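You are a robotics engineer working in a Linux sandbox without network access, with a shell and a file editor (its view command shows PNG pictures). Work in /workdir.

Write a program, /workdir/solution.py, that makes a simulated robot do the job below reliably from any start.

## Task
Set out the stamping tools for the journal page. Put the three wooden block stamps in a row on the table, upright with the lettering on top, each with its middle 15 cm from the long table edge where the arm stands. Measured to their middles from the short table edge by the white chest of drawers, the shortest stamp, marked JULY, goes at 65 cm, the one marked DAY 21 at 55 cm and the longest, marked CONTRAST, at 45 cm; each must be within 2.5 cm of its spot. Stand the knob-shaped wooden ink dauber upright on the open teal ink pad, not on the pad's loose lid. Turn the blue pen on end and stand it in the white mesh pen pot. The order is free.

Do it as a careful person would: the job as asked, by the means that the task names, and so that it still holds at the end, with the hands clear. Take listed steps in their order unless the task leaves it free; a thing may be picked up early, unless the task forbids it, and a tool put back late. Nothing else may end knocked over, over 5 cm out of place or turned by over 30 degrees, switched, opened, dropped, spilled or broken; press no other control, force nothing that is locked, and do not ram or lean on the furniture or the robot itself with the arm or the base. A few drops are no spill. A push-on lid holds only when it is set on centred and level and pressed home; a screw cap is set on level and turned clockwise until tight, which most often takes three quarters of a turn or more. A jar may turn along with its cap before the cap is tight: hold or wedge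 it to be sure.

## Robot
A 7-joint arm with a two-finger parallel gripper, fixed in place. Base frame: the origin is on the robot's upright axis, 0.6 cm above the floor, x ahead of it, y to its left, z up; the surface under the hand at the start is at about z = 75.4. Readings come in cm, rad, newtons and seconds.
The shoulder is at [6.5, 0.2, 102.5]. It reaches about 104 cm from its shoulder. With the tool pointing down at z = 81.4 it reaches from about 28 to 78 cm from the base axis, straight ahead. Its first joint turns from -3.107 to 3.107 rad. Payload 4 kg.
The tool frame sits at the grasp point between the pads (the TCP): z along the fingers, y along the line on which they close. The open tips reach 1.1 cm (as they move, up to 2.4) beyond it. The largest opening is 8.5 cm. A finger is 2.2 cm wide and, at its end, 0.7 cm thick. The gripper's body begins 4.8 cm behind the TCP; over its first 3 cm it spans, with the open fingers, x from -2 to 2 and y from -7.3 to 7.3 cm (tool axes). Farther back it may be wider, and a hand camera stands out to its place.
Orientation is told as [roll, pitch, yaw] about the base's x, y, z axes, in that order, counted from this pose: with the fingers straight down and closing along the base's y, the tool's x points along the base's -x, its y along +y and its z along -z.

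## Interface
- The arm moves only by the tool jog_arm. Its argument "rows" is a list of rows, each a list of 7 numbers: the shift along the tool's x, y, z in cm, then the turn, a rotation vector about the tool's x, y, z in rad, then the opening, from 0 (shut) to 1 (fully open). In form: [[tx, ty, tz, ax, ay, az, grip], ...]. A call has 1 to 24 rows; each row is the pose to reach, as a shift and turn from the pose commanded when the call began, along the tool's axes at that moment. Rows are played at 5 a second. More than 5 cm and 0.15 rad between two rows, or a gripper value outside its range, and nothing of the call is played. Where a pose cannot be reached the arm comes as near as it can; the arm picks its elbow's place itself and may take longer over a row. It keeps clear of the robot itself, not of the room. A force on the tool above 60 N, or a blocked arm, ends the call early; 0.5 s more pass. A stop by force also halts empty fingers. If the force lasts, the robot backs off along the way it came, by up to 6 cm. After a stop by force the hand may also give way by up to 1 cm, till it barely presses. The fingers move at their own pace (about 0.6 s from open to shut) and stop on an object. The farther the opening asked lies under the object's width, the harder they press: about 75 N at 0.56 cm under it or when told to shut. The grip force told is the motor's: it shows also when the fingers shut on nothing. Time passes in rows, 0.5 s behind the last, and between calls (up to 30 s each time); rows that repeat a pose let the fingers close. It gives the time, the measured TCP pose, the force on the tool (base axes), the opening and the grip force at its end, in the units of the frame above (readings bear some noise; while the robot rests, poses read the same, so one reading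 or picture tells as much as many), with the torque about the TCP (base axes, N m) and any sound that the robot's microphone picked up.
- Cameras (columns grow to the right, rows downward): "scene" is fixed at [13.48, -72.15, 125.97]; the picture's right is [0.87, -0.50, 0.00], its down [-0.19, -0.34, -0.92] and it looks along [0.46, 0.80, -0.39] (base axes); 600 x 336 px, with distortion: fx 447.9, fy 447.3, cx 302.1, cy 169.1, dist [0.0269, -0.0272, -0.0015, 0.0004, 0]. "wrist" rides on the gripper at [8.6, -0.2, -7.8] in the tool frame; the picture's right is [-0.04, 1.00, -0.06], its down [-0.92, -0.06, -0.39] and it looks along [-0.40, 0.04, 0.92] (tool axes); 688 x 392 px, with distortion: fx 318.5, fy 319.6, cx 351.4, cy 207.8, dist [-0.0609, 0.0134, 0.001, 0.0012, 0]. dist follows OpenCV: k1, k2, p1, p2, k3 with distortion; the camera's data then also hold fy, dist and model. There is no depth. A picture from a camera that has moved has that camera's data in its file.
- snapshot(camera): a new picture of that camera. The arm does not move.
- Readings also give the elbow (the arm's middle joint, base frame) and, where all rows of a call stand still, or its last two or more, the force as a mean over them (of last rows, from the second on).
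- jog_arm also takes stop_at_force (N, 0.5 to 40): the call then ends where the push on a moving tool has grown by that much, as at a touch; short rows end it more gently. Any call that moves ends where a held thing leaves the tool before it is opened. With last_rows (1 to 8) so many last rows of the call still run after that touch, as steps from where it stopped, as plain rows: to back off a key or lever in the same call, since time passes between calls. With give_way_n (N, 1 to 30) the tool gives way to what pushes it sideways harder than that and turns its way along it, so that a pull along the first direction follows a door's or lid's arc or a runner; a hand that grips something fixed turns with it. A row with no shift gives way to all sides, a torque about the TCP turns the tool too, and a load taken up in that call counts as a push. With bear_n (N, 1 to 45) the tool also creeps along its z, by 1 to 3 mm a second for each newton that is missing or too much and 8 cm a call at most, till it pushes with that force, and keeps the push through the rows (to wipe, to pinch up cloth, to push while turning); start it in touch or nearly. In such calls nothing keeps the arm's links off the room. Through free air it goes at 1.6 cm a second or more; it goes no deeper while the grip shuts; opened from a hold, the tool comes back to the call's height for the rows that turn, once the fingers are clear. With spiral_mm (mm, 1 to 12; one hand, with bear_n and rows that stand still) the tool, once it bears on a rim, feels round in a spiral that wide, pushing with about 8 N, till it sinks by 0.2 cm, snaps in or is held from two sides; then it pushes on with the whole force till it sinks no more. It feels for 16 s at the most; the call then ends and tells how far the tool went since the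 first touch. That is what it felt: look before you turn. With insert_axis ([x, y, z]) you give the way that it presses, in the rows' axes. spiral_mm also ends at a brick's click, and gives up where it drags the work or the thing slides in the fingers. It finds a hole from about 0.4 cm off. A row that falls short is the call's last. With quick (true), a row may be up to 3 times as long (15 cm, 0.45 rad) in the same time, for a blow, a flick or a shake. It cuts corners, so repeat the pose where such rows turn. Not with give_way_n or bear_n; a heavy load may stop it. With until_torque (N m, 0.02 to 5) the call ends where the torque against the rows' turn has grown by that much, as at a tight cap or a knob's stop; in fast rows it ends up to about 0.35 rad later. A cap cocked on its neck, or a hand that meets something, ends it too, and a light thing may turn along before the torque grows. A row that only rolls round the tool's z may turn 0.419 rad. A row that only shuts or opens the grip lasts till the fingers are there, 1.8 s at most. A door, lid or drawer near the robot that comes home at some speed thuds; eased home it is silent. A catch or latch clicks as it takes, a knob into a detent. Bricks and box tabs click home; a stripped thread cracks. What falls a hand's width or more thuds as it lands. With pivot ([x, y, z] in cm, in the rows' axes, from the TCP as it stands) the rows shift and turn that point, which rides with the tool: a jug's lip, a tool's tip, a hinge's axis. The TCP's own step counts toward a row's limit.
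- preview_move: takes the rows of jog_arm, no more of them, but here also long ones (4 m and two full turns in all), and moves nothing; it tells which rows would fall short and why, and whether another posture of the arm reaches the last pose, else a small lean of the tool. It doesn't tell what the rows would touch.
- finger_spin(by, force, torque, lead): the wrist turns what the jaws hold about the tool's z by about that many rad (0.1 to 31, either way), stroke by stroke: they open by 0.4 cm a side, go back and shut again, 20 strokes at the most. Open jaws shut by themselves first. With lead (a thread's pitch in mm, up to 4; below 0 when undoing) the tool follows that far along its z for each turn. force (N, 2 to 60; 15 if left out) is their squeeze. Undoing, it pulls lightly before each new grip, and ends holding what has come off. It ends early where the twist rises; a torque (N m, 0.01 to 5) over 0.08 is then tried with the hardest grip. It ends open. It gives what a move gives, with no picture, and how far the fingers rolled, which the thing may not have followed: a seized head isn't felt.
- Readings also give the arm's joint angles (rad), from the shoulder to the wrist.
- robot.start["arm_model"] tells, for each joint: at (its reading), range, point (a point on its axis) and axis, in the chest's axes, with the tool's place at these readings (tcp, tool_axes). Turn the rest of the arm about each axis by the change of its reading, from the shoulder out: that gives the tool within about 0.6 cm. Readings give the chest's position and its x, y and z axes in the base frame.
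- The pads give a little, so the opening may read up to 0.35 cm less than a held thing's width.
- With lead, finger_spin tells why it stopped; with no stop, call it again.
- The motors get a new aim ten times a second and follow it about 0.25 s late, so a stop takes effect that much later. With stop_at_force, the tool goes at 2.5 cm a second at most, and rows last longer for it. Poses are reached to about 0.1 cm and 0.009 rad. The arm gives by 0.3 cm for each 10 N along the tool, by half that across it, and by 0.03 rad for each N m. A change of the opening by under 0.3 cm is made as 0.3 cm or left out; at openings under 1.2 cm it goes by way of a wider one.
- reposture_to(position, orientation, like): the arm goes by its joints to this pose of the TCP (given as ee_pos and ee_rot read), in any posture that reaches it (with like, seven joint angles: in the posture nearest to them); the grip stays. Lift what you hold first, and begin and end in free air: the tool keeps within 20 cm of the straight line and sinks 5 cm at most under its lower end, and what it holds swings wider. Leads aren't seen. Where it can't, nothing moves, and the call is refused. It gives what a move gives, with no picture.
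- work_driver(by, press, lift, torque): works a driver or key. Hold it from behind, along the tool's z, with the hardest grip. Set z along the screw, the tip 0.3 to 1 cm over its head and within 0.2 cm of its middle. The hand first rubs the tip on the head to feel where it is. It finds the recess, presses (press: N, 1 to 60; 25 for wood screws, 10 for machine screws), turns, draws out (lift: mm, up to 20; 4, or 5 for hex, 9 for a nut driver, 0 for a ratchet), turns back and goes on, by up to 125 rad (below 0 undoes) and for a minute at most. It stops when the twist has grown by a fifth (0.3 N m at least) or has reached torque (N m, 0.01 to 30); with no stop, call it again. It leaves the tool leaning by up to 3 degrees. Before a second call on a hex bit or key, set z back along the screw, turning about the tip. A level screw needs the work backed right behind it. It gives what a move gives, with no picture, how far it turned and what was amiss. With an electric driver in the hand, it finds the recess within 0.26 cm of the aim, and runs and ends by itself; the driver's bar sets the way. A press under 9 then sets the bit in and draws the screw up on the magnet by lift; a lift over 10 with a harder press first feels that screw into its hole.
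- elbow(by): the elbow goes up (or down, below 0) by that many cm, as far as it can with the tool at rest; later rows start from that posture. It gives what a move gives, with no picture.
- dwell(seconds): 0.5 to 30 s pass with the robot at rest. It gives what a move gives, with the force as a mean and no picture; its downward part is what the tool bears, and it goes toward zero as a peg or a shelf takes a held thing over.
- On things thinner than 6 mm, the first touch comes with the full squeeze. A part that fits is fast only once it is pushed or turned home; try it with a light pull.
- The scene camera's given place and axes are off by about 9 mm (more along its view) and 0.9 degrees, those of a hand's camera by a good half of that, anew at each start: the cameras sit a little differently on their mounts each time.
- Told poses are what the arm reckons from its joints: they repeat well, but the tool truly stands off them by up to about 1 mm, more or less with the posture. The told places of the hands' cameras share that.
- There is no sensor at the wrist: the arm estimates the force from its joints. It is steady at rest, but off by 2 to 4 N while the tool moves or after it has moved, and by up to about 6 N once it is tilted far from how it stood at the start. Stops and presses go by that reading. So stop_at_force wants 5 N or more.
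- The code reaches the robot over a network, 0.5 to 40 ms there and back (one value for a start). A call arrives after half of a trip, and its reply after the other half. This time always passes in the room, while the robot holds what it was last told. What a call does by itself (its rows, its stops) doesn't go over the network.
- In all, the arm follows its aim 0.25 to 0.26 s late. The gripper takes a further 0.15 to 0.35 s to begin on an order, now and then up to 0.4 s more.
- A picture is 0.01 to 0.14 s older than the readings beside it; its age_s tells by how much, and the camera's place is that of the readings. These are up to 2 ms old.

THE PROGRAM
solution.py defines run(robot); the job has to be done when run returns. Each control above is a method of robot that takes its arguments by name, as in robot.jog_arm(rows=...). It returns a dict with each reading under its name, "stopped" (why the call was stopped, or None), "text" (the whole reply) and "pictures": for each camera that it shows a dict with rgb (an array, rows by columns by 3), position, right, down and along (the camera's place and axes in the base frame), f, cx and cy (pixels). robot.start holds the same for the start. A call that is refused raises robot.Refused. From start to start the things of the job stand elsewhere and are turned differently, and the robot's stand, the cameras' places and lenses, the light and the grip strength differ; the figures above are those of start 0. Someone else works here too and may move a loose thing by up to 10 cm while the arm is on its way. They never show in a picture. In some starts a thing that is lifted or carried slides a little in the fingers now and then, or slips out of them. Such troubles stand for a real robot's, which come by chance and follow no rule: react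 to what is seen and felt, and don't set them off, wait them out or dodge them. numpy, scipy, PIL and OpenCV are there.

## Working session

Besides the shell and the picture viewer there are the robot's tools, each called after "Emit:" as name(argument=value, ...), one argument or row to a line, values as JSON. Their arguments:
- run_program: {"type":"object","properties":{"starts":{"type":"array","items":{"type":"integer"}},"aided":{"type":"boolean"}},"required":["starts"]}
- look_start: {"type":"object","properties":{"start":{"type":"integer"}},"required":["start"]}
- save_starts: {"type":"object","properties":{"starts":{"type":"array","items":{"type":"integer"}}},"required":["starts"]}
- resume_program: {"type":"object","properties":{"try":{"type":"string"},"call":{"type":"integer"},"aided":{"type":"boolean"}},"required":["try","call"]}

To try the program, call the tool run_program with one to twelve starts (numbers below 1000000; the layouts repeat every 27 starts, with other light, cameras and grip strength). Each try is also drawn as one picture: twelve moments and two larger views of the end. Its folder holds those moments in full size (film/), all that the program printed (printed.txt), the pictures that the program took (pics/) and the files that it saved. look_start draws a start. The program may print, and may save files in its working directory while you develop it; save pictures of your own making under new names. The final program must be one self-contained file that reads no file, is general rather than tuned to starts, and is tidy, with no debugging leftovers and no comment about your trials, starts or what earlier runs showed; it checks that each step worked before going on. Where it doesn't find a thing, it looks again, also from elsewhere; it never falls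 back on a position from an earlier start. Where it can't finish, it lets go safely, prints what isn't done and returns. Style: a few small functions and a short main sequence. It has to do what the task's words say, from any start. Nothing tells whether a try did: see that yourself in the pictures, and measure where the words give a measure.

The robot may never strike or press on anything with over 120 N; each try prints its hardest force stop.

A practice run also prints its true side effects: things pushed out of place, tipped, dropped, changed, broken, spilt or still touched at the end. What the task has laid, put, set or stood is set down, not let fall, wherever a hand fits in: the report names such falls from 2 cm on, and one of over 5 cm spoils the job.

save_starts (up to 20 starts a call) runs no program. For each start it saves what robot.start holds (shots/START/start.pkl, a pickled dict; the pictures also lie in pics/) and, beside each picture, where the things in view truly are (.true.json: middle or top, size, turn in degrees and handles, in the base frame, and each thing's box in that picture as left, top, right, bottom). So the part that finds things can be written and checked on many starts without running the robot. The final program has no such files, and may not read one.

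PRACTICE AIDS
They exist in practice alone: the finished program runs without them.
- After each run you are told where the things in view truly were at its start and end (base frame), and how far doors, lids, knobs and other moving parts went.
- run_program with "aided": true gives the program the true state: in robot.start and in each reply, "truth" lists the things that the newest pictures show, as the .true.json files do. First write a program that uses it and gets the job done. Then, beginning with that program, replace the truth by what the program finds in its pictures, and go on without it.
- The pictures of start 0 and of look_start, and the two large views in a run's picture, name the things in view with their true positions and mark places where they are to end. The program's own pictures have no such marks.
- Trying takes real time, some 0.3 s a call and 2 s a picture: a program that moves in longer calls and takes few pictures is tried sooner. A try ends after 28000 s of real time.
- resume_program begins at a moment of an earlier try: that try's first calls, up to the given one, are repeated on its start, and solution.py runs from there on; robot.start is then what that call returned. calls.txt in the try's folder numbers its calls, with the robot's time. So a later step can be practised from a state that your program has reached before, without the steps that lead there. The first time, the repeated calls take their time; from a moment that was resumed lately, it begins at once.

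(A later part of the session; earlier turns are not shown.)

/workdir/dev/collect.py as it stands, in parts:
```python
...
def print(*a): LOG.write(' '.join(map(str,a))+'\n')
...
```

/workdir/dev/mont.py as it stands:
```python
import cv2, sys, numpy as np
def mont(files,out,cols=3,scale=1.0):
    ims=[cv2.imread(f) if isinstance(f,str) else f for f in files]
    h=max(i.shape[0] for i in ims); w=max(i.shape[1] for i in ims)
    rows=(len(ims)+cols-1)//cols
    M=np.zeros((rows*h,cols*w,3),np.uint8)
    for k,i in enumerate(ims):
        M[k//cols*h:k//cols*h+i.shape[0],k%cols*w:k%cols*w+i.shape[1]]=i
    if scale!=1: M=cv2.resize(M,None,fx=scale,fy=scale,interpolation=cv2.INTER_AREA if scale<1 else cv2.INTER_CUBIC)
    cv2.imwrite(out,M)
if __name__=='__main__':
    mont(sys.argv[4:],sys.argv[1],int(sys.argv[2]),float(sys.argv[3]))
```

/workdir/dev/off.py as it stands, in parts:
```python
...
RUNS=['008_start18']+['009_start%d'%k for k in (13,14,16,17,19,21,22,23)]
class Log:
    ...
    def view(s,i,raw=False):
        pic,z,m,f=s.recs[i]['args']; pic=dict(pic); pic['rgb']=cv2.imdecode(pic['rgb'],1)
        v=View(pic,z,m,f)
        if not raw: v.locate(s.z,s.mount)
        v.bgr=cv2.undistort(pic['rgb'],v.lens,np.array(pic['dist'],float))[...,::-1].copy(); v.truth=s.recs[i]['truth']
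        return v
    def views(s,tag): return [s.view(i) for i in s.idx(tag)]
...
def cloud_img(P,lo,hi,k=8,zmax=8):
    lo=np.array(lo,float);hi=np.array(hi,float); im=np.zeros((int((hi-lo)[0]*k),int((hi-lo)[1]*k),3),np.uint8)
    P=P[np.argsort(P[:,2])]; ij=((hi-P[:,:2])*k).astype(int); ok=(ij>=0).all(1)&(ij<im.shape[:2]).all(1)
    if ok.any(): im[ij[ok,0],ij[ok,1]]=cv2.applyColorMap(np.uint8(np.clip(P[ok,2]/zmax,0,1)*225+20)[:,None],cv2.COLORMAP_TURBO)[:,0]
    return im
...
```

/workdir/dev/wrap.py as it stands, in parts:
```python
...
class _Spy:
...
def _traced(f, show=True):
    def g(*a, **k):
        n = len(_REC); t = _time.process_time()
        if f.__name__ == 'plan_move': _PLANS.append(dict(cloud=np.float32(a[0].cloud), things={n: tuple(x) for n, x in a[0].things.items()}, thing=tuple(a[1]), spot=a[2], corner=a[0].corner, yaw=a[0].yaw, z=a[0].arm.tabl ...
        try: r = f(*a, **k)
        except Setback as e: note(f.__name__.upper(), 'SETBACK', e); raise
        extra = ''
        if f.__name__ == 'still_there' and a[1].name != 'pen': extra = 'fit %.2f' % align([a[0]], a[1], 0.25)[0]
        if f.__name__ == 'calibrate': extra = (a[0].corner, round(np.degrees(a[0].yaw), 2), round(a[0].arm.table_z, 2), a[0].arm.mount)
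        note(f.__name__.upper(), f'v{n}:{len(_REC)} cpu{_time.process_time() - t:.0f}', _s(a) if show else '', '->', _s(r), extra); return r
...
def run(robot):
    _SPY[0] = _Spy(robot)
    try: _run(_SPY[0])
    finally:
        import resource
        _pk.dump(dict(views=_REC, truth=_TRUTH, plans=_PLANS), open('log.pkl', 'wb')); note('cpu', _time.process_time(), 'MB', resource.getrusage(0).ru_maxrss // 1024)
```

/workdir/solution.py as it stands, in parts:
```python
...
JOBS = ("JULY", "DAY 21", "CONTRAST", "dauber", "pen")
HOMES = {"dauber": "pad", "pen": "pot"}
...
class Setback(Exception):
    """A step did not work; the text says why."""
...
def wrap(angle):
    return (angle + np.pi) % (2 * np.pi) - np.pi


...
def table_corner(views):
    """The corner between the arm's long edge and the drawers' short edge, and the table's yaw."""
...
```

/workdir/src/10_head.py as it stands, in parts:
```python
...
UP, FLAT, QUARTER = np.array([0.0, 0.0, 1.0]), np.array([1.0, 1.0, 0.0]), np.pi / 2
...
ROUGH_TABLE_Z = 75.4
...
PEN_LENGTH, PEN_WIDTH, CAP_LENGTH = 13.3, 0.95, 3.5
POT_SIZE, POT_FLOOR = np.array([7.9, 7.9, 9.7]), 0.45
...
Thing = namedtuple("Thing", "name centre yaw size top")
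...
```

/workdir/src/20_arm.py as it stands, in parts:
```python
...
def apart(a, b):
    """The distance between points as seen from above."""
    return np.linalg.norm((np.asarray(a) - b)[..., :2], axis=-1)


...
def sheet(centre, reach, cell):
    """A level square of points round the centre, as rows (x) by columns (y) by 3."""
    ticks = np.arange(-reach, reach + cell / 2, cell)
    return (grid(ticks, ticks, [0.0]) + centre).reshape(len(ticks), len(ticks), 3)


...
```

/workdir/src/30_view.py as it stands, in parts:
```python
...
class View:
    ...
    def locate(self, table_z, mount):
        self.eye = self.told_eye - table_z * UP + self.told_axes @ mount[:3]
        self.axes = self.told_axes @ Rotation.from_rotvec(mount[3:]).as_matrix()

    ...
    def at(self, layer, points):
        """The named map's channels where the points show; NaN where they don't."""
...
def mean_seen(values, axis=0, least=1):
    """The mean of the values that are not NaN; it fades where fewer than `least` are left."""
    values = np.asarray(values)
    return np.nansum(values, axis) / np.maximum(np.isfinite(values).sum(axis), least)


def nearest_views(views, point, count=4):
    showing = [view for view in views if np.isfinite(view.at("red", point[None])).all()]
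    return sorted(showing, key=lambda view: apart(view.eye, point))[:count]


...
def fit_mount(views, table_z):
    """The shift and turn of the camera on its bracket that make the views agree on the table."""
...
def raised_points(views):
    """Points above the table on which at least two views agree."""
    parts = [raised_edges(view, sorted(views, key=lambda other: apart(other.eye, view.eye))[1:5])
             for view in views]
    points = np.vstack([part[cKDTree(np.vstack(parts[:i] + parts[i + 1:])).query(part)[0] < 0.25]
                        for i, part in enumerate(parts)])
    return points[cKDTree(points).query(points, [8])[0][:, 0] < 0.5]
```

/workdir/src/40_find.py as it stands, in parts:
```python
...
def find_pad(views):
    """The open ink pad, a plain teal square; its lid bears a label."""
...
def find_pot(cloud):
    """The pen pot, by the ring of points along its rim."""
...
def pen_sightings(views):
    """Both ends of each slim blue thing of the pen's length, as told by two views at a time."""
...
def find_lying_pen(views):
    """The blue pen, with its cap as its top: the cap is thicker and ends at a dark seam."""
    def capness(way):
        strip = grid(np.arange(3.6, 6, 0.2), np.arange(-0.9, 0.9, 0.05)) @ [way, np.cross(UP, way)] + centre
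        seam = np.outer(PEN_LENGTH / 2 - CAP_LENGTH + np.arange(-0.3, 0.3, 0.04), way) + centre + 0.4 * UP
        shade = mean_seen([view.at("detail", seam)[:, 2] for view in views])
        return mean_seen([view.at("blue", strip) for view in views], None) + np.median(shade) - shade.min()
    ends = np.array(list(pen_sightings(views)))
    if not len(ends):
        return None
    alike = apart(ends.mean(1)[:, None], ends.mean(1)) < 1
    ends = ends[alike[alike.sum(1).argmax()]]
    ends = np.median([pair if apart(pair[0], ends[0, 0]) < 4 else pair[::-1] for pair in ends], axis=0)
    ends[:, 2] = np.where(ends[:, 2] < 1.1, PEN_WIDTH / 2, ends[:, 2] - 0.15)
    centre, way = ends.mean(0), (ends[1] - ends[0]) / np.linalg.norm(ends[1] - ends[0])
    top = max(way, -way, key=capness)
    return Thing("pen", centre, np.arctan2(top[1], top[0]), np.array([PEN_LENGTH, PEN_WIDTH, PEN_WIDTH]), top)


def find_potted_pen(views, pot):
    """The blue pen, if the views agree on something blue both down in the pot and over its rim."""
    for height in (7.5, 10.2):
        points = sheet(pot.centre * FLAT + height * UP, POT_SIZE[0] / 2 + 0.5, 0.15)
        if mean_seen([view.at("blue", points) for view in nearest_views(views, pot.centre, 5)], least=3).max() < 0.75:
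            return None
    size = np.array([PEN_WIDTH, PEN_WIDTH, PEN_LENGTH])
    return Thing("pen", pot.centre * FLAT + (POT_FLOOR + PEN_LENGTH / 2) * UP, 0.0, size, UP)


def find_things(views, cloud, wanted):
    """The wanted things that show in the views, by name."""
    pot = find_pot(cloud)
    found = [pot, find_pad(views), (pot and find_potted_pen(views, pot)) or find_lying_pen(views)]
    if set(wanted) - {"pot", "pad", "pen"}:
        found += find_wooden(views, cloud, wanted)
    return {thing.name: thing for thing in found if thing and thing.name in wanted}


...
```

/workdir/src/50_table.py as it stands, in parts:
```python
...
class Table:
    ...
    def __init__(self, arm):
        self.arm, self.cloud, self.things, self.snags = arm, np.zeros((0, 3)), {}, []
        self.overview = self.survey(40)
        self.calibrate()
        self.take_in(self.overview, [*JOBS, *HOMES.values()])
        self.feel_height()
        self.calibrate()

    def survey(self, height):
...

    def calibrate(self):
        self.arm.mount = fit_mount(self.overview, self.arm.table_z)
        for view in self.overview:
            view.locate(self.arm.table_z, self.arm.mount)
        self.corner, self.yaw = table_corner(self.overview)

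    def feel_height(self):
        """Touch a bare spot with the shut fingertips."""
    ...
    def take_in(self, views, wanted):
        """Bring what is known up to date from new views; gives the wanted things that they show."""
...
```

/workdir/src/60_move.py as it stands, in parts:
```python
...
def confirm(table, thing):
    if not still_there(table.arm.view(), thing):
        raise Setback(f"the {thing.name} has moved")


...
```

View /workdir/dev/o.png

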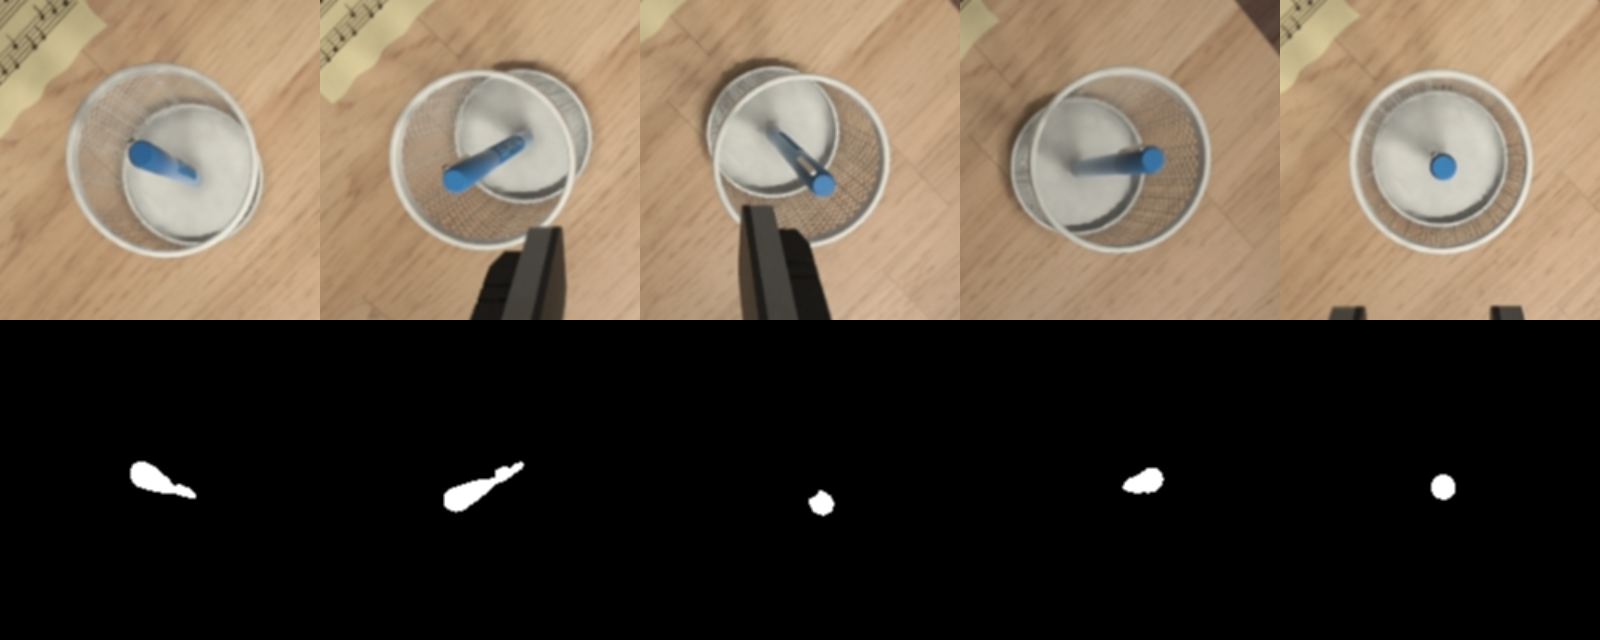

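```bash
cd /workdir && python - <<'E'
p='src/40_find.py'; s=open(p).read()
old=s[s.index('def find_potted_pen'):s.index('def find_things')]
new='''def find_potted_pen(views, pot):
    """The blue pen, if the views agree on something blue that stands out over the pot's rim."""
    points = np.array([sheet(pot.centre * FLAT + height * UP, POT_SIZE[0] / 2 + 0.8, 0.15)
                       for height in np.arange(POT_SIZE[2] + 1, PEN_LENGTH, 0.5)])
    if mean_seen([view.at("blue", points) for view in nearest_views(views, pot.centre, 5)], least=3).max() < 0.75:
        return None
    size = np.array([PEN_WIDTH, PEN_WIDTH, PEN_LENGTH])
    return Thing("pen", pot.centre * FLAT + (POT_FLOOR + PEN_LENGTH / 2) * UP, 0.0, size, UP)


'''
s=s.replace(old,new)
s=s.replace('''    found = [pot, find_pad(views), (pot and find_potted_pen(views, pot)) or find_lying_pen(views)]''','''    found = [pot, find_pad(views), find_lying_pen(views) or (pot and find_potted_pen(views, pot))]''')
s=s.replace('''    ends = np.array(list(pen_sightings(views)))
''','''    ends = np.array([pair for pair in pen_sightings(views) if apart(*pair) > 0.7 * PEN_LENGTH])
''')
open(p,'w').write(s)
E
cat > dev/t21.py <<'E'
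from off import *
import re
for run in ['010_start24','010_start25']:
    L=Log(run)
    T=[t for (n,s),t in L.truth.items() if n=='pen pot'][0]
    pot=Thing('pot',np.r_[T['centre'][:2],4.85],0,POT_SIZE,UP)
    n=0
    for line in open(f'/workdir/runs/{run}/notes.txt'):
        m=re.match(r'LOOK v(\d+):(\d+)',line)
        if m and n<28:
            n+=1
            vs=[L.view(i) for i in range(int(m[1]),int(m[2]))]
            a=find_lying_pen(vs); b=find_potted_pen(vs,pot) if nearest_views(vs,pot.centre) else None
            print(run,line[:60].split('->')[0],'| lying',a and a.centre,'potted',b and 1)
for run in RUNS:
    L=Log(run)
    T=[t for (n,s),t in L.truth.items() if n=='pen pot'][0]
    pot=Thing('pot',np.r_[T['centre'][:2],4.85],0,POT_SIZE,UP)
    tags=[t for t in dict.fromkeys(r['tag'] for r in L.recs) if 'pot' in t]
    for t in tags:
        vs=L.views(t); a=find_lying_pen(vs); b=find_potted_pen(vs,pot)
        print(run,t,len(vs),a and a.centre,b and 1)
E
cd dev && python t21.py
```

```text
010_start24 LOOK v31:36 cpu9 [ [ 68.13 -23.22   1.31] JULY]  | lying None potted None
010_start24 LOOK v38:43 cpu8 [ [34.99 16.13  1.2 ] JULY]  | lying None potted None
010_start24 LOOK v43:48 cpu9 [ [70.55 -0.22  1.32] DAY 21]  | lying None potted None
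010_start24 LOOK v50:55 cpu8 [ [34.61  6.14  1.2 ] DAY 21]  | lying None potted None
010_start24 LOOK v55:60 cpu9 [ [70.71 -9.76  1.37] CONTRAST]  | lying None potted None
010_start24 LOOK v62:67 cpu8 [ [34.23 -3.85  1.2 ] CONTRAST]  | lying None potted None
010_start24 LOOK v67:72 cpu10 [ [67.99  8.9   3.88] dauber]  | lying [56.1  -1.47  0.47] potted None
010_start24 LOOK v72:77 cpu11 [ [82.29  8.72  0.71] pad]  | lying None potted None
010_start24 LOOK v80:85 cpu10 [ [82.31  8.7   4.95] dauber]  | lying None potted None
010_start24 LOOK v85:90 cpu10 [ [56.65 -1.47  0.47] pen]  | lying [56.18 -1.46  0.47] potted None
010_start24 LOOK v90:95 cpu8 [ [ 39.03 -35.59   4.85] pot]  | lying None potted None
010_start24 LOOK v97:102 cpu6 [ [ 38.77 -35.12   7.1 ] pen]  | lying None potted 1
010_start24 LOOK v102:107 cpu7 [ [ 46.96 -43.89   7.1 ] pen]  | lying None potted None
010_start24 LOOK v107:112 cpu7 [ [ 30.59 -26.35   7.1 ] pen]  | lying None potted 1
010_start24 LOOK v112:117 cpu6 [ [ 50.46 -32.42   7.1 ] pen]  | lying None potted 1
010_start24 LOOK v117:122 cpu7 [ [ 42.28 -23.64   7.1 ] pen]  | lying None potted 1
010_start24 LOOK v122:127 cpu7 [ [ 38.81 -35.03   7.1 ] pen]  | lying None potted 1
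010_start24 LOOK v127:132 cpu5 [ [ 27.08 -37.82   7.1 ] pen]  | lying None potted 1
010_start24 LOOK v132:137 cpu6 [ [ 38.81 -35.16   7.1 ] pen]  | lying None potted 1
010_start24 LOOK v137:142 cpu6 [ [ 35.27 -46.6    7.1 ] pen]  | lying None potted 1
010_start24 LOOK v142:147 cpu7 [ [ 38.81 -35.11   7.1 ] pen]  | lying None potted 1
010_start24 LOOK v147:152 cpu6 [ [ 38.77 -35.12   7.1 ] pen]  | lying None potted 1
010_start24 LOOK v189:194 cpu7 [ [ 38.83 -35.01   7.1 ] pen]  | lying None potted 1
010_start24 LOOK v194:199 cpu9 [ [34.9  16.33  1.19] JULY]  | lying None potted None
010_start24 LOOK v199:204 cpu8 [ [34.55  6.14  1.24] DAY 21]  | lying None potted None
010_start24 LOOK v204:209 cpu9 [ [34.26 -3.85  1.22] CONTRAST]  | lying None potted None
010_start24 LOOK v209:214 cpu12 [ [82.28  8.74  5.35] dauber]  | lying None potted None
010_start24 LOOK v214:219 cpu6 [ [ 38.83 -35.01   7.1 ] pen]  | lying None potted 1
010_start25 LOOK v31:36 cpu9 [ [ 72.7  -22.52   1.26] JULY]  | lying None potted None
010_start25 LOOK v37:42 cpu10 [ [ 72.26 -22.41   1.19] JULY]  | lying None potted None
010_start25 LOOK v42:47 cpu10 [ [ 80.93 -25.22   1.18] JULY]  | lying None potted None
010_start25 LOOK v49:54 cpu8 [ [36.14 13.42  1.2 ] JULY]  | lying None potted None
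010_start25 LOOK v54:59 cpu10 [ [72.94  0.54  1.25] DAY 21]  | lying None potted None
010_start25 LOOK v61:66 cpu8 [ [36.72  3.44  1.2 ] DAY 21]  | lying None potted None
010_start25 LOOK v66:71 cpu10 [ [74.01 -8.87  1.27] CONTRAST]  | lying None potted None
010_start25 LOOK v73:78 cpu10 [ [37.3  -6.54  1.2 ] CONTRAST]  | lying None potted None
010_start25 LOOK v78:83 cpu12 [ [66.4  16.07  3.89] dauber]  | lying [58.78 -1.93  0.47] potted None
010_start25 LOOK v83:88 cpu10 [ [83.75 10.64  0.7 ] pad]  | lying None potted None
010_start25 LOOK v91:96 cpu11 [ [83.83 10.62  4.95] dauber]  | lying None potted None
010_start25 LOOK v96:101 cpu11 [ [59.21 -2.    0.47] pen]  | lying [58.78 -1.96  0.47] potted None
010_start25 LOOK v138:143 cpu6 [ [ 34.85 -28.83   4.85] pot]  | lying None potted None
010_start25 LOOK v143:148 cpu7 [ [ 34.87 -28.69   4.85] pot]  | lying None potted None
010_start25 LOOK v150:155 cpu6 [ [ 34.88 -28.72   7.1 ] pen]  | lying None potted 1
010_start25 LOOK v155:160 cpu6 [ [ 43.39 -37.18   7.1 ] pen]  | lying None potted None
010_start25 LOOK v160:165 cpu6 [ [ 26.37 -20.26   7.1 ] pen]  | lying None potted 1
010_start25 LOOK v165:170 cpu5 [ [ 46.46 -25.58   7.1 ] pen]  | lying None potted None
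010_start25 LOOK v170:175 cpu5 [ [ 37.95 -17.12   7.1 ] pen]  | lying None potted 1
010_start25 LOOK v175:180 cpu6 [ [ 34.72 -28.6    7.1 ] pen]  | lying None potted 1
010_start25 LOOK v180:185 cpu6 [ [ 31.8  -40.32   7.1 ] pen]  | lying None potted 1
010_start25 LOOK v185:190 cpu6 [ [ 34.93 -28.78   7.1 ] pen]  | lying None potted 1
010_start25 LOOK v190:195 cpu6 [ [ 34.88 -28.72   7.1 ] pen]  | lying None potted 1
010_start25 LOOK v232:237 cpu6 [ [ 34.82 -28.89   7.1 ] pen]  | lying None potted 1
010_start25 LOOK v237:242 cpu9 [ [36.08 13.42  1.21] JULY]  | lying None potted None
010_start25 LOOK v242:247 cpu9 [ [36.8   3.49  1.14] DAY 21]  | lying None potted None
010_start25 LOOK v247:252 cpu9 [ [37.39 -6.55  1.22] CONTRAST]  | lying None potted 1
010_start25 LOOK v252:257 cpu10 [ [83.85 10.57  5.46] dauber]  | lying None potted None
008_start18 pot 5 None None
008_start18 inpot 5 None 1
009_start13 pot 5 None None
009_start13 inpot 5 None 1
009_start14 pot 5 None None
009_start14 inpot 5 None 1
009_start16 pot 5 None None
009_start16 inpot 5 None 1
009_start17 pot 5 None None
009_start17 inpot 5 None 1
009_start19 pot 5 None None
009_start19 inpot 5 None 1
009_start21 pot 5 None None
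009_start21 inpot 5 None 1
009_start22 pot 5 None None
009_start22 inpot 5 None 1
009_start23 pot 5 None None
009_start23 inpot 5 None 1
```

```bash
cd /workdir && grep -v '^    #' runs/010_start25/notes.txt | grep -v TRUE | cut -c1-420 | sed -n 1,14p; cat > dev/t22.py <<'E'
from off import *
L=Log('010_start25')
vs=[L.view(i,raw=True) for i in range(31)]
m=fit_mount(vs,ROUGH_TABLE_Z)
for v in vs: v.locate(ROUGH_TABLE_Z,m)
c=raised_points(vs)
P=c[apart(c,np.array([34.85,-28.8,0]))<6]
print(m,np.histogram(P[:,2],np.arange(0,13,0.25)))
print(find_pot(c))
for v in vs: v.locate(L.z,L.mount)
c2=raised_points(vs)
P=c2[apart(c2,np.array([34.85,-28.8,0]))<6]
print(np.histogram(P[:,2],np.arange(0,13,0.25)))
print(find_pot(c2))
cv2.imwrite('o.png',np.hstack([cloud_img(x,(15,-70),(105,60),5,12) for x in (c,c2)]))
E
cd dev; python t22.py
```

```text
CALIBRATE v31:31 cpu11 [] -> None (([ 24.84, -52.66,   0.  ]), (3.32), 75.4, ([-0.49, -0.66,  2.73, -0.  , -0.01, -0.  ]))
SURVEY <pad c[84.31 10.63  0.82] y1.55 h1.6 top[0. 0. 1.]> <pen c[59.21 -2.    0.47] y-3.03 h0.9 top[-0.99 -0.11 -0.  ]> <JULY c[ 72.7  -22.52   1.26] y5.65 h2.4 top[0. 0. 1.]> <CONTRAST c[74.01 -8.87  1.27] y4.68 h2.4 top[0. 0. 1.]> <DAY 21 c[72.94  0.54  1.25] y4.89 h2.4 top[0. 0. 1.]> <dauber c[66.4  16.07  3.89] y-0.06 h6.6 top[0. 0. 1.]>
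BARE_SPOT v31:31 cpu0 [ [36.63  3.12  0.  ]] -> [36.73 28.63  0.  ] 
CALIBRATE v31:31 cpu10 [] -> None (([ 24.93, -52.34,   0.  ]), (3.32), (76.95), ([-0.48, -0.08,  1.48, -0.  , -0.01, -0.  ]))
LOOK v31:36 cpu9 [ [ 72.7  -22.52   1.26] JULY] -> <JULY c[ 72.26 -22.41   1.19] y5.65 h2.4 top[0. 0. 1.]> 
PLAN_MOVE v36:36 cpu1  -> [([ 72.07 -22.27   2.95] h-0.63 l0.20) ([36.15 13.2   2.97] h1.63 l0.20) 2.40 5.40 <JULY c[36.14 13.42  1.2 ] y1.63 h2.4 top[ 0. -0.  1.]>] 
STILL_THERE v37:37 cpu0  -> False fit 0.11
MOVE SETBACK the JULY has moved
LOOK v37:42 cpu10 [ [ 72.26 -22.41   1.19] JULY] -> <JULY c[ 80.93 -25.22   1.18] y5.65 h2.4 top[0. 0. 1.]> 
LOOK v42:47 cpu10 [ [ 80.93 -25.22   1.18] JULY] -> <JULY c[ 80.91 -25.22   1.18] y5.65 h2.4 top[0. 0. 1.]> 
PLAN_MOVE v47:47 cpu0  -> [([ 80.47 -24.9    3.02] h-0.63 l0.50) ([36.17 12.88  3.04] h1.63 l0.50) 2.40 5.40 <JULY c[36.14 13.42  1.2 ] y1.63 h2.4 top[-0. -0.  1.]>] 
STILL_THERE v48:48 cpu0  -> True fit 0.93
STILL_THERE v49:49 cpu0  -> True fit 0.86
DELIVER v49:49 cpu0  -> True 
[-0.49 -0.66  2.73 -0.   -0.01 -0.  ] (array([ 0,  0,  0, 22, 19,  0,  0,  0,  0,  0,  0,  0,  0,  0,  0,  0,  0,  0,  0,  0,  0,  0,  0,  0,  0,  0,  0,  0,  0,  0,  0,  0,  0,  5, 19, 20, 20,  5, 48, 11,  0,  0,  0,  0,  0,  0,  0,  0,
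        0,  0,  0]), array([ 0.  ,  0.25,  0.5 ,  0.75,  1.  ,  1.25,  1.5 ,  1.75,  2.  ,  2.25,  2.5 ,  2.75,  3.  ,  3.25,  3.5 ,  3.75,  4.  ,  4.25,  4.5 ,  4.75,  5.  ,  5.25,  5.5 ,  5.75,  6.  ,  6.25,  6.5 ,
        6.75,  7.  ,  7.25,  7.5 ,  7.75,  8.  ,  8.25,  8.5 ,  8.75,  9.  ,  9.25,  9.5 ,  9.75, 10.  , 10.25, 10.5 , 10.75, 11.  , 11.25, 11.5 , 11.75, 12.  , 12.25, 12.5 , 12.75]))
None
(array([  0,   0,   0, 113,  69,   3,   0,   0,   0,   0,   0,   0,   0,   0,   0,   0,   0,   0,   0,   0,   0,   0,   0,   0,   0,   0,   0,   0,   0,   0,   0,   0,   0,   0,   0,   0,   2,  49,
       380, 141,   0,   0,   0,   0,   0,   0,   0,   0,   0,   0,   0]), array([ 0.  ,  0.25,  0.5 ,  0.75,  1.  ,  1.25,  1.5 ,  1.75,  2.  ,  2.25,  2.5 ,  2.75,  3.  ,  3.25,  3.5 ,  3.75,  4.  ,  4.25,  4.5 ,  4.75,  5.  ,  5.25,  5.5 ,  5.75,  6.  ,  6.25,  6.5 ,
        6.75,  7.  ,  7.25,  7.5 ,  7.75,  8.  ,  8.25,  8.5 ,  8.75,  9.  ,  9.25,  9.5 ,  9.75, 10.  , 10.25, 10.5 , 10.75, 11.  , 11.25, 11.5 , 11.75, 12.  , 12.25, 12.5 , 12.75]))
Thing(name='pot', centre=array([ 34.79, -28.89,   4.85]), yaw=0.0, size=array([7.9, 7.9, 9.7]), top=array([0., 0., 1.]))
```

View /workdir/dev/o.png

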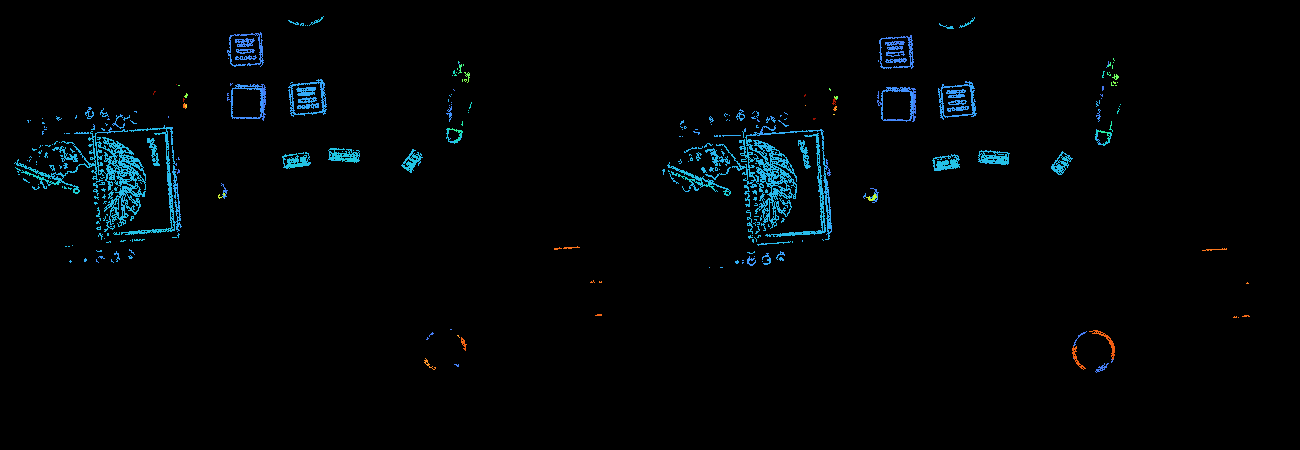

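```bash
cd /workdir && python - <<'E'
p='src/50_table.py'; s=open(p).read()
s=s.replace('''        self.arm, self.cloud, self.things, self.snags = arm, np.zeros((0, 3)), {}, []
        self.overview = self.survey(40)
        self.calibrate()
        self.take_in(self.overview, [*JOBS, *HOMES.values()])
        self.feel_height()
        self.calibrate()
''','''        self.arm, self.cloud, self.things, self.snags = arm, np.zeros((0, 3)), {}, []
        self.overview = self.survey(40)
        self.chart()
        self.feel_height()
        self.chart()
''')
s=s.replace('''    def calibrate(self):
        self.arm.mount = fit_mount(self.overview, self.arm.table_z)
        for view in self.overview:
            view.locate(self.arm.table_z, self.arm.mount)
        self.corner, self.yaw = table_corner(self.overview)
''','''    def chart(self):
        """Work everything out from the overview, for the table's height as it is known so far."""
        self.arm.mount = fit_mount(self.overview, self.arm.table_z)
        for view in self.overview:
            view.locate(self.arm.table_z, self.arm.mount)
        self.corner, self.yaw = table_corner(self.overview)
        self.cloud, self.things = np.zeros((0, 3)), {}
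        self.take_in(self.overview, [*JOBS, *HOMES.values()])
''')
open(p,'w').write(s)
p='src/60_move.py'; s=open(p).read()
s=s.replace('''raise Setback(f"the {thing.name} has moved")''','''raise Setback("it has moved")''')
open(p,'w').write(s)
p='dev/wrap.py'; s=open(p).read()
s=s.replace("'calibrate'","'chart'")
open(p,'w').write(s)
E
cat src/*.py dev/wrap.py > solution.py; python -c "import ast;ast.parse(open('solution.py').read())"; for k in 13 14 16 17 19 21 22 23; do echo $k $(tail -1 runs/009_start$k/calls.txt | cut -c1-100); done; du -sh runs; df -h /workdir | tail -1
```

```text
13 245 298.5 s snapshot
14 220 265.4 s snapshot
16 218 263.3 s snapshot
17 243 295.6 s snapshot
19 244 284.3 s snapshot
21 242 300.9 s snapshot
22 250 334.1 s snapshot
23 218 267.4 s snapshot
2.1G	runs
/dev/vda        252G  3.7G   78G   5% /
```

```bash
cd /workdir && for k in 13 14 16 17 19 21 22 23; do echo $k $(tail -4 runs/009_start$k/calls.txt | cut -c1-40 | tr '\n' ';'); done; tail -3 runs/008_start18/calls.txt | cut -c1-60; ls runs/010_start24/pics | wc -l;  ls runs/010_start24/pics | head -8
```

```text
13 242 297.4 s jog_arm;243 297.4 s snapshot;244 298.5 s jog_arm;245 298.5 s snapshot;
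14 217 264.3 s jog_arm;218 264.3 s snapshot;219 265.3 s jog_arm;220 265.4 s snapshot;
16 215 261.9 s jog_arm;216 262.0 s snapshot;217 263.2 s jog_arm;218 263.3 s snapshot;
17 240 294.5 s jog_arm;241 294.5 s snapshot;242 295.6 s jog_arm;243 295.6 s snapshot;
19 241 283.3 s jog_arm;242 283.3 s snapshot;243 284.3 s jog_arm;244 284.3 s snapshot;
21 239 299.8 s jog_arm;240 299.8 s snapshot;241 300.9 s jog_arm;242 300.9 s snapshot;
22 247 332.3 s jog_arm;248 332.3 s snapshot;249 334.1 s jog_arm;250 334.1 s snapshot;
23 215 265.5 s jog_arm;216 265.5 s snapshot;217 267.3 s jog_arm;218 267.4 s snapshot;
216 256.8 s snapshot
217 257.8 s jog_arm
218 257.8 s snapshot
646
000_scene.json
000_scene.png
000_wrist.json
000_wrist.png
006_wrist.json
006_wrist.png
010_wrist.json
010_wrist.png
```

Emit:
resume_program(
  try="009_start13",
  call=244,
  aided=true,
)

```text
start 13: the program crashed; ended at 292 s after 0 calls; force stops 0; side effects: stamp contrast tipped; stamp july tipped; dauber tipped; picture: runs/011_start13/film.png
truly, at the start (base frame, cm): rubber stamp middle [70.9, -20.6, 78.0], turned -36.0 degrees; craft table front strip top [30.6, 34.9, 76.8], turned -86.0 degrees; rubber stamp middle [70.8, 2.4, 78.0], turned -81.0 degrees; rubber stamp middle [72.0, -7.0, 78.0], turned -93.0 degrees; ink dauber middle [51.6, 13.2, 80.4], turned -72.0 degrees; teal ink pad middle [82.2, 12.5, 77.8], turned 179.0 degrees; fineliner pen middle [56.8, -0.4, 77.2], turned 97.0 degrees; pen pot middle [37.3, -22.8, 81.7], turned 37.0 degrees; chipboard tag middle [51.6, -11.8, 76.9], turned -86.0 degrees; fineliner pen middle [56.0, 3.2, 77.2], turned 92.0 degrees
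truly, at the end (base frame, cm): rubber stamp middle [40.2, -0.8, 78.8], turned -69.0 degrees; craft table front strip top [30.6, 34.9, 76.8], turned -86.0 degrees; rubber stamp middle [70.8, 2.4, 78.0], turned -81.0 degrees; rubber stamp middle [39.4, 12.4, 77.9], turned -136.0 degrees; ink dauber middle [40.6, 32.7, 78.2], turned -28.0 degrees; teal ink pad middle [82.2, 12.5, 77.8], turned 179.0 degrees; fineliner pen middle [37.2, -22.7, 83.5], turned -20.0 degrees; pen pot middle [37.3, -22.8, 81.7], turned 37.0 degrees; pen cap middle [37.3, -22.7, 88.8], turned -20.0 degrees; chipboard tag middle [51.6, -11.8, 76.9], turned -86.0 degrees; chipboard tag middle [57.2, -21.1, 76.9], turned -66.0 degrees; fineliner pen middle [56.0, 3.2, 77.2], turned 92.0 degrees; pen cap middle [61.4, 3.5, 77.2], turned 92.0 degrees; sheet music scrap middle [58.6, -32.4, 76.8], its own corners [[52.3, -28.1, 76.8], [52.8, -37.6, 76.8], [64.9, -36.7, 76.8], [64.3, -27.3, 76.8]], 100% lying open; blotted tag middle [58.8, -42.8, 76.9], turned -97.0 degrees
truly, parts that move: white paint lid turns from 0 (shut) to 150 (open) degrees: -0 at the start, -0 to -0 on the way, -0 at the end; orange paint lid turns from 0 (shut) to 150 (open) degrees: -0 at the start, -0 to -0 on the way, -0 at the end; blue paint lid turns from 0 (shut) to 150 (open) degrees: 125 at the start, 125 to 125 on the way, 125 at the end; mint paint lid turns from 0 (shut) to 150 (open) degrees: -0 at the start, -0 to -0 on the way, -0 at the end; teal paint lid turns from 0 (shut) to 150 (open) degrees: -0 at the start, -0 to -0 on the way, -0 at the end; yellow paint lid turns from 0 (shut) to 150 (open) degrees: -0 at the start, -0 to -0 on the way, -0 at the end; heat tool switch turns from -12 (shut)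 to 12 (open) degrees: -12 at the start, -12 to -12 on the way, -12 at the end; pale blue paint lid turns from 0 (shut) to 150 (open) degrees: -0 at the start, -0 to -0 on the way, -0 at the end
Traceback (most recent call last):
  File "solution.py", line 1120, in run
    try: _run(_SPY[0])
         ~~~~^^^^^^^^^
  File "solution.py", line 1049, in run
    arm, undone = Arm(robot), dict.fromkeys(JOBS, "its turn did not come")
                  ~~~^^^^^^^
  File "solution.py", line 168, in __init__
    camera = robot.start["pictures"]["wrist"]
             ~~~~~~~~~~~~~~~~~~~~~~~^^^^^^^^^
KeyError: 'wrist'
```

```bash
cd /workdir && python - <<'E'
p='dev/wrap.py'; s=open(p).read()
s=s.replace("    _SPY[0] = _Spy(robot)\n","    _SPY[0] = _Spy(robot)\n    if 'wrist' not in robot.start.get('pictures', {}): _SPY[0].start = dict(robot.dwell(seconds=0.5), pictures=robot.snapshot(camera='wrist')['pictures'])\n")
open(p,'w').write(s)
E
cat src/*.py dev/wrap.py > solution.py
```

```text
(no output)
```

Emit:
resume_program(
  try="009_start13",
  call=244,
  aided=true,
)

```text
start 13: the program ran to its end; ended at 1177 s after 500 calls; force stops 0; side effects: none; picture: runs/012_start13/film.png
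truly, at the start (base frame, cm): rubber stamp middle [70.9, -20.6, 78.0], turned -36.0 degrees; craft table front strip top [30.6, 34.9, 76.8], turned -86.0 degrees; rubber stamp middle [70.8, 2.4, 78.0], turned -81.0 degrees; rubber stamp middle [72.0, -7.0, 78.0], turned -93.0 degrees; ink dauber middle [51.6, 13.2, 80.4], turned -72.0 degrees; teal ink pad middle [82.2, 12.5, 77.8], turned 179.0 degrees; fineliner pen middle [56.8, -0.4, 77.2], turned 97.0 degrees; pen pot middle [37.3, -22.8, 81.7], turned 37.0 degrees; chipboard tag middle [51.6, -11.8, 76.9], turned -86.0 degrees; fineliner pen middle [56.0, 3.2, 77.2], turned 92.0 degrees
truly, at the end (base frame, cm): rubber stamp middle [34.4, 15.0, 78.0], turned 94.0 degrees; craft table front strip top [30.6, 34.9, 76.8], turned -86.0 degrees; rubber stamp middle [35.0, 5.0, 78.0], turned -86.0 degrees; rubber stamp middle [35.7, -5.0, 78.0], turned 94.0 degrees; ink dauber middle [82.0, 12.3, 81.8], turned 178.0 degrees; teal ink pad middle [82.2, 12.5, 77.8], turned 179.0 degrees; fineliner pen middle [37.2, -22.7, 83.5], turned -20.0 degrees; pen pot middle [37.3, -22.8, 81.7], turned 37.0 degrees; pen cap middle [37.3, -22.7, 88.8], turned -20.0 degrees; chipboard tag middle [57.2, -21.1, 76.9], turned -66.0 degrees; sheet music scrap middle [58.6, -32.4, 76.8], its own corners [[52.3, -28.1, 76.8], [52.8, -37.6, 76.8], [64.9, -36.7, 76.8], [64.3, -27.3, 76.8]], 100% lying open; chipboard tag middle [51.6, -11.8, 76.9], turned -86.0 degrees; blotted tag middle [58.8, -42.8, 76.9], turned -97.0 degrees; fineliner pen middle [56.0, 3.2, 77.2], turned 92.0 degrees; pen cap middle [61.4, 3.5, 77.2], turned 92.0 degrees
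truly, parts that move: white paint lid turns from 0 (shut) to 150 (open) degrees: -0 at the start, -0 to -0 on the way, -0 at the end; journal cover turns from 180 (shut) to 0 (open) degrees: 0.1 at the start, 0.1 to 0.1 on the way, 0.1 at the end; orange paint lid turns from 0 (shut) to 150 (open) degrees: -0 at the start, -0 to -0 on the way, -0 at the end; blue paint lid turns from 0 (shut) to 150 (open) degrees: 125 at the start, 125 to 125 on the way, 125 at the end; mint paint lid turns from 0 (shut) to 150 (open) degrees: -0 at the start, -0 to -0 on the way, -0 at the end; teal paint lid turns from 0 (shut) to 150 (open) degrees: -0 at the start, -0 to -0 on the way, -0 at the end; yellow paint lid turns from 0 (shut) to 150 (open) degrees: -0 at the start, -0 to -0 on the way, -0 at the end; heat tool switch turns from -12 (shut) to 12 (open) degrees: -12 at the start, -12 to -12 on the way, -12 at the end
All is set out.
```

```bash
cd /workdir; grep -v '^    #' runs/012_start13/notes.txt | grep -v TRUE | cut -c1-200; grep -c ' rep ' runs/012_start13/notes.txt
```

```text
SURVEY <pad c[82.42 12.56  0.78] y1.56 h1.6 top[0. 0. 1.]> <DAY 21 c[71.17  2.35  1.22] y4.89 h2.4 top[0. 0. 1.]> <dauber c[40.64 32.95  1.03] y0.81 h2.7 top[ 0.69  0.72 -0.09]> <CONTRAST c[81.51  1.5
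CHART v31:31 cpu84 [] -> None (([ 23.78, -51.19,   0.  ]), (3.78), 75.4, ([ 0.13, -0.94,  0.55, -0.  ,  0.  , -0.01]))
BARE_SPOT v31:31 cpu0 [ [35.12  4.68  0.  ]] -> [53.94 -2.4   0.  ] 
SURVEY <pot c[ 37.46 -22.78   4.85] y0.00 h9.7 top[0. 0. 1.]> <pad c[82.08 12.48  0.74] y1.56 h1.6 top[0. 0. 1.]> <pen c[ 37.46 -22.78   7.1 ] y0.00 h13.3 top[0. 0. 1.]> <DAY 21 c[70.9   2.36  1.14] y
CHART v31:31 cpu84 [] -> None (([ 23.66, -50.9 ,   0.  ]), (3.78), (76.83), ([ 0.25, -0.55, -0.67, -0.01,  0.  , -0.  ]))
LOOK v31:36 cpu11 [ [40.26 -0.76  1.83] JULY] -> <JULY c[40.11 -0.85  1.81] y1.97 h4.0 top[-0.39  0.92 -0.  ]> 
BARE_SPOT v36:36 cpu0 [ [40.11 -0.85  1.81]] -> [51.94 -2.3   0.  ] 
PLAN_MOVE v36:36 cpu1  -> [([39.39  0.83  3.23] h-1.17 l1.00) ([53.32 -1.95  3.02] h0.25 l-0.57) 2.40 5.40 <JULY c[51.94 -2.3   1.2 ] y-2.89 h2.4 top[-0. -0.  1.]>] 
STILL_THERE v37:37 cpu0  -> True fit 0.77
STILL_THERE v38:38 cpu0  -> True fit 0.85
DELIVER v38:38 cpu0  -> True 
MOVE v36:38 cpu0  -> None 
LOOK v38:43 cpu13 [ [51.94 -2.3   1.2 ] JULY] -> <JULY c[52.14 -2.29  1.22] y0.28 h2.4 top[0. 0. 1.]> 
PLAN_MOVE v43:43 cpu1  -> [([52.36 -2.23  2.99] h0.28 l-0.20) ([34.32 15.17  2.97] h1.64 l-0.20) 2.40 5.40 <JULY c[34.34 14.95  1.2 ] y1.64 h2.4 top[ 0. -0.  1.]>] 
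STILL_THERE v44:44 cpu0  -> True fit 0.79
STILL_THERE v45:45 cpu0  -> True fit 0.78
DELIVER v45:45 cpu0  -> True 
MOVE v43:45 cpu0  -> None 
LOOK v45:50 cpu12 [ [34.34 14.95  1.2 ] JULY] -> <JULY c[34.46 15.01  1.34] y1.68 h2.4 top[0. 0. 1.]> 
LOOK v50:55 cpu12 [ [70.9   2.36  1.14] DAY 21] -> <DAY 21 c[70.84  2.38  1.21] y4.89 h2.4 top[0. 0. 1.]> 
PLAN_MOVE v55:55 cpu1  -> [([70.88  2.38  2.57] h0.17 l-0.05) ([35.04  4.97  2.56] h0.07 l-0.05) 5.00 8.00 <DAY 21 c[35.    4.97  1.2 ] y4.78 h2.4 top[0. 0. 1.]>] 
STILL_THERE v56:56 cpu0  -> True fit 0.89
STILL_THERE v57:57 cpu0  -> True fit 0.86
DELIVER v57:57 cpu0  -> True 
MOVE v55:57 cpu0  -> None 
LOOK v57:62 cpu13 [ [35.    4.97  1.2 ] DAY 21] -> <DAY 21 c[34.96  4.97  1.18] y4.75 h2.4 top[0. 0. 1.]> 
LOOK v62:67 cpu12 [ [39.04 12.59  0.99] CONTRAST] -> <CONTRAST c[39.05 12.53  0.91] y0.78 h2.4 top[-0.7   0.71  0.  ]> 
BARE_SPOT v67:67 cpu0 [ [39.05 12.53  0.91]] -> [63.35 -8.67  0.  ] 
PLAN_MOVE v67:67 cpu1  -> [([38.15 13.45  2.35] h2.35 l-0.55) ([62.29 -7.68  2.38] h-0.75 l1.02) 5.80 8.50 <CONTRAST c[63.35 -8.67  1.1 ] y-2.32 h2.2 top[ 0. -0.  1.]>] 
STILL_THERE v68:68 cpu0  -> True fit 0.75
STILL_THERE v69:69 cpu0  -> True fit 0.75
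DELIVER v69:69 cpu0  -> True 
MOVE v67:69 cpu0  -> None 
LOOK v69:74 cpu13 [ [63.35 -8.67  1.1 ] CONTRAST] -> <CONTRAST c[63.23 -8.61  1.21] y0.84 h2.4 top[0. 0. 1.]> 
PLAN_MOVE v74:74 cpu1  -> [([63.31 -8.68  2.5 ] h-0.73 l-0.15) ([35.76 -5.    2.49] h0.07 l-0.15) 5.80 8.50 <CONTRAST c[35.66 -5.01  1.2 ] y1.64 h2.4 top[ 0. -0.  1.]>] 
STILL_THERE v75:75 cpu0  -> True fit 0.88
STILL_THERE v76:76 cpu0  -> True fit 0.90
DELIVER v76:76 cpu0  -> True 
MOVE v74:76 cpu0  -> None 
LOOK v76:81 cpu14 [ [35.66 -5.01  1.2 ] CONTRAST] -> <CONTRAST c[35.64 -4.97  1.2 ] y1.61 h2.4 top[0. 0. 1.]> 
LOOK v81:86 cpu14 [ [40.57 32.79  1.29] dauber] -> <dauber c[40.54 32.75  1.43] y0.82 h2.7 top[ 0.68  0.73 -0.09]> 
LOOK v86:91 cpu12 [ [81.97 12.46  0.86] pad] -> <pad c[82.11 12.48  0.67] y1.56 h1.6 top[0. 0. 1.]> 
BARE_SPOT v91:91 cpu0 [ [40.54 32.75  1.43]] -> [63.35 -8.67  0.  ] 
PLAN_MOVE v91:91 cpu1  -> [([39.86 32.03  2.96] h0.82 l-0.45) ([62.29 -7.69  2.3 ] h-0.75 l1.21) 3.20 6.20 <dauber c[63.35 -8.67  3.42] y-0.75 h6.8 top[-0. -0.  1.]>] 
STILL_THERE v92:92 cpu0  -> True fit 0.48
STILL_THERE v93:93 cpu0  -> True fit 0.50
DELIVER v93:93 cpu0  -> True 
MOVE v91:93 cpu0  -> None 
LOOK v93:98 cpu12 [ [63.35 -8.67  3.42] dauber] -> <dauber c[63.27 -8.56  3.49] y-0.05 h6.6 top[0. 0. 1.]> 
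LOOK v98:103 cpu13 [ [82.12 12.65  0.54] pad] -> <pad c[82.09 12.47  0.67] y1.56 h1.6 top[0. 0. 1.]> 
PLAN_MOVE v103:103 cpu2  -> [([62.72 -8.48  6.5 ] h-0.15 l0.50) ([81.55 12.38  7.96] h0.16 l0.50) 2.35 5.35 <dauber c[82.09 12.47  4.95] y0.26 h6.6 top[-0. -0.  1.]>] 
STILL_THERE v104:104 cpu0  -> True fit 0.59
STILL_THERE v105:105 cpu0  -> True fit 0.62
STILL_THERE v106:106 cpu0  -> True fit 0.83
DELIVER v105:106 cpu0  -> True 
MOVE v103:106 cpu1  -> None 
LOOK v106:111 cpu15 [ [82.09 12.47  4.95] dauber] -> <dauber c[82.04 12.29  5.25] y-0.04 h6.6 top[0. 0. 1.]> 
LOOK v111:116 cpu9 [ [ 37.46 -22.78   7.1 ] pen] -> <pen c[ 37.4  -22.87   7.1 ] y0.00 h13.3 top[0. 0. 1.]> 
LOOK v116:121 cpu13 [ [34.46 15.01  1.34] JULY] -> <JULY c[34.42 14.97  1.23] y1.61 h2.4 top[0. 0. 1.]> 
LOOK v121:126 cpu14 [ [34.96  4.97  1.18] DAY 21] -> <DAY 21 c[34.94  4.95  1.24] y4.75 h2.4 top[0. 0. 1.]> 
LOOK v126:131 cpu15 [ [35.64 -4.97  1.2 ] CONTRAST] -> <CONTRAST c[35.64 -5.03  1.19] y1.61 h2.4 top[0. 0. 1.]> 
LOOK v131:136 cpu14 [ [82.04 12.29  5.25] dauber] -> <dauber c[82.01 12.29  5.54] y-0.09 h6.6 top[0. 0. 1.]> 
LOOK v136:141 cpu9 [ [ 37.4  -22.87   7.1 ] pen] -> <pen c[ 37.4  -22.76   7.1 ] y0.00 h13.3 top[0. 0. 1.]> 
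cpu 426.599407403 MB 674
5
```

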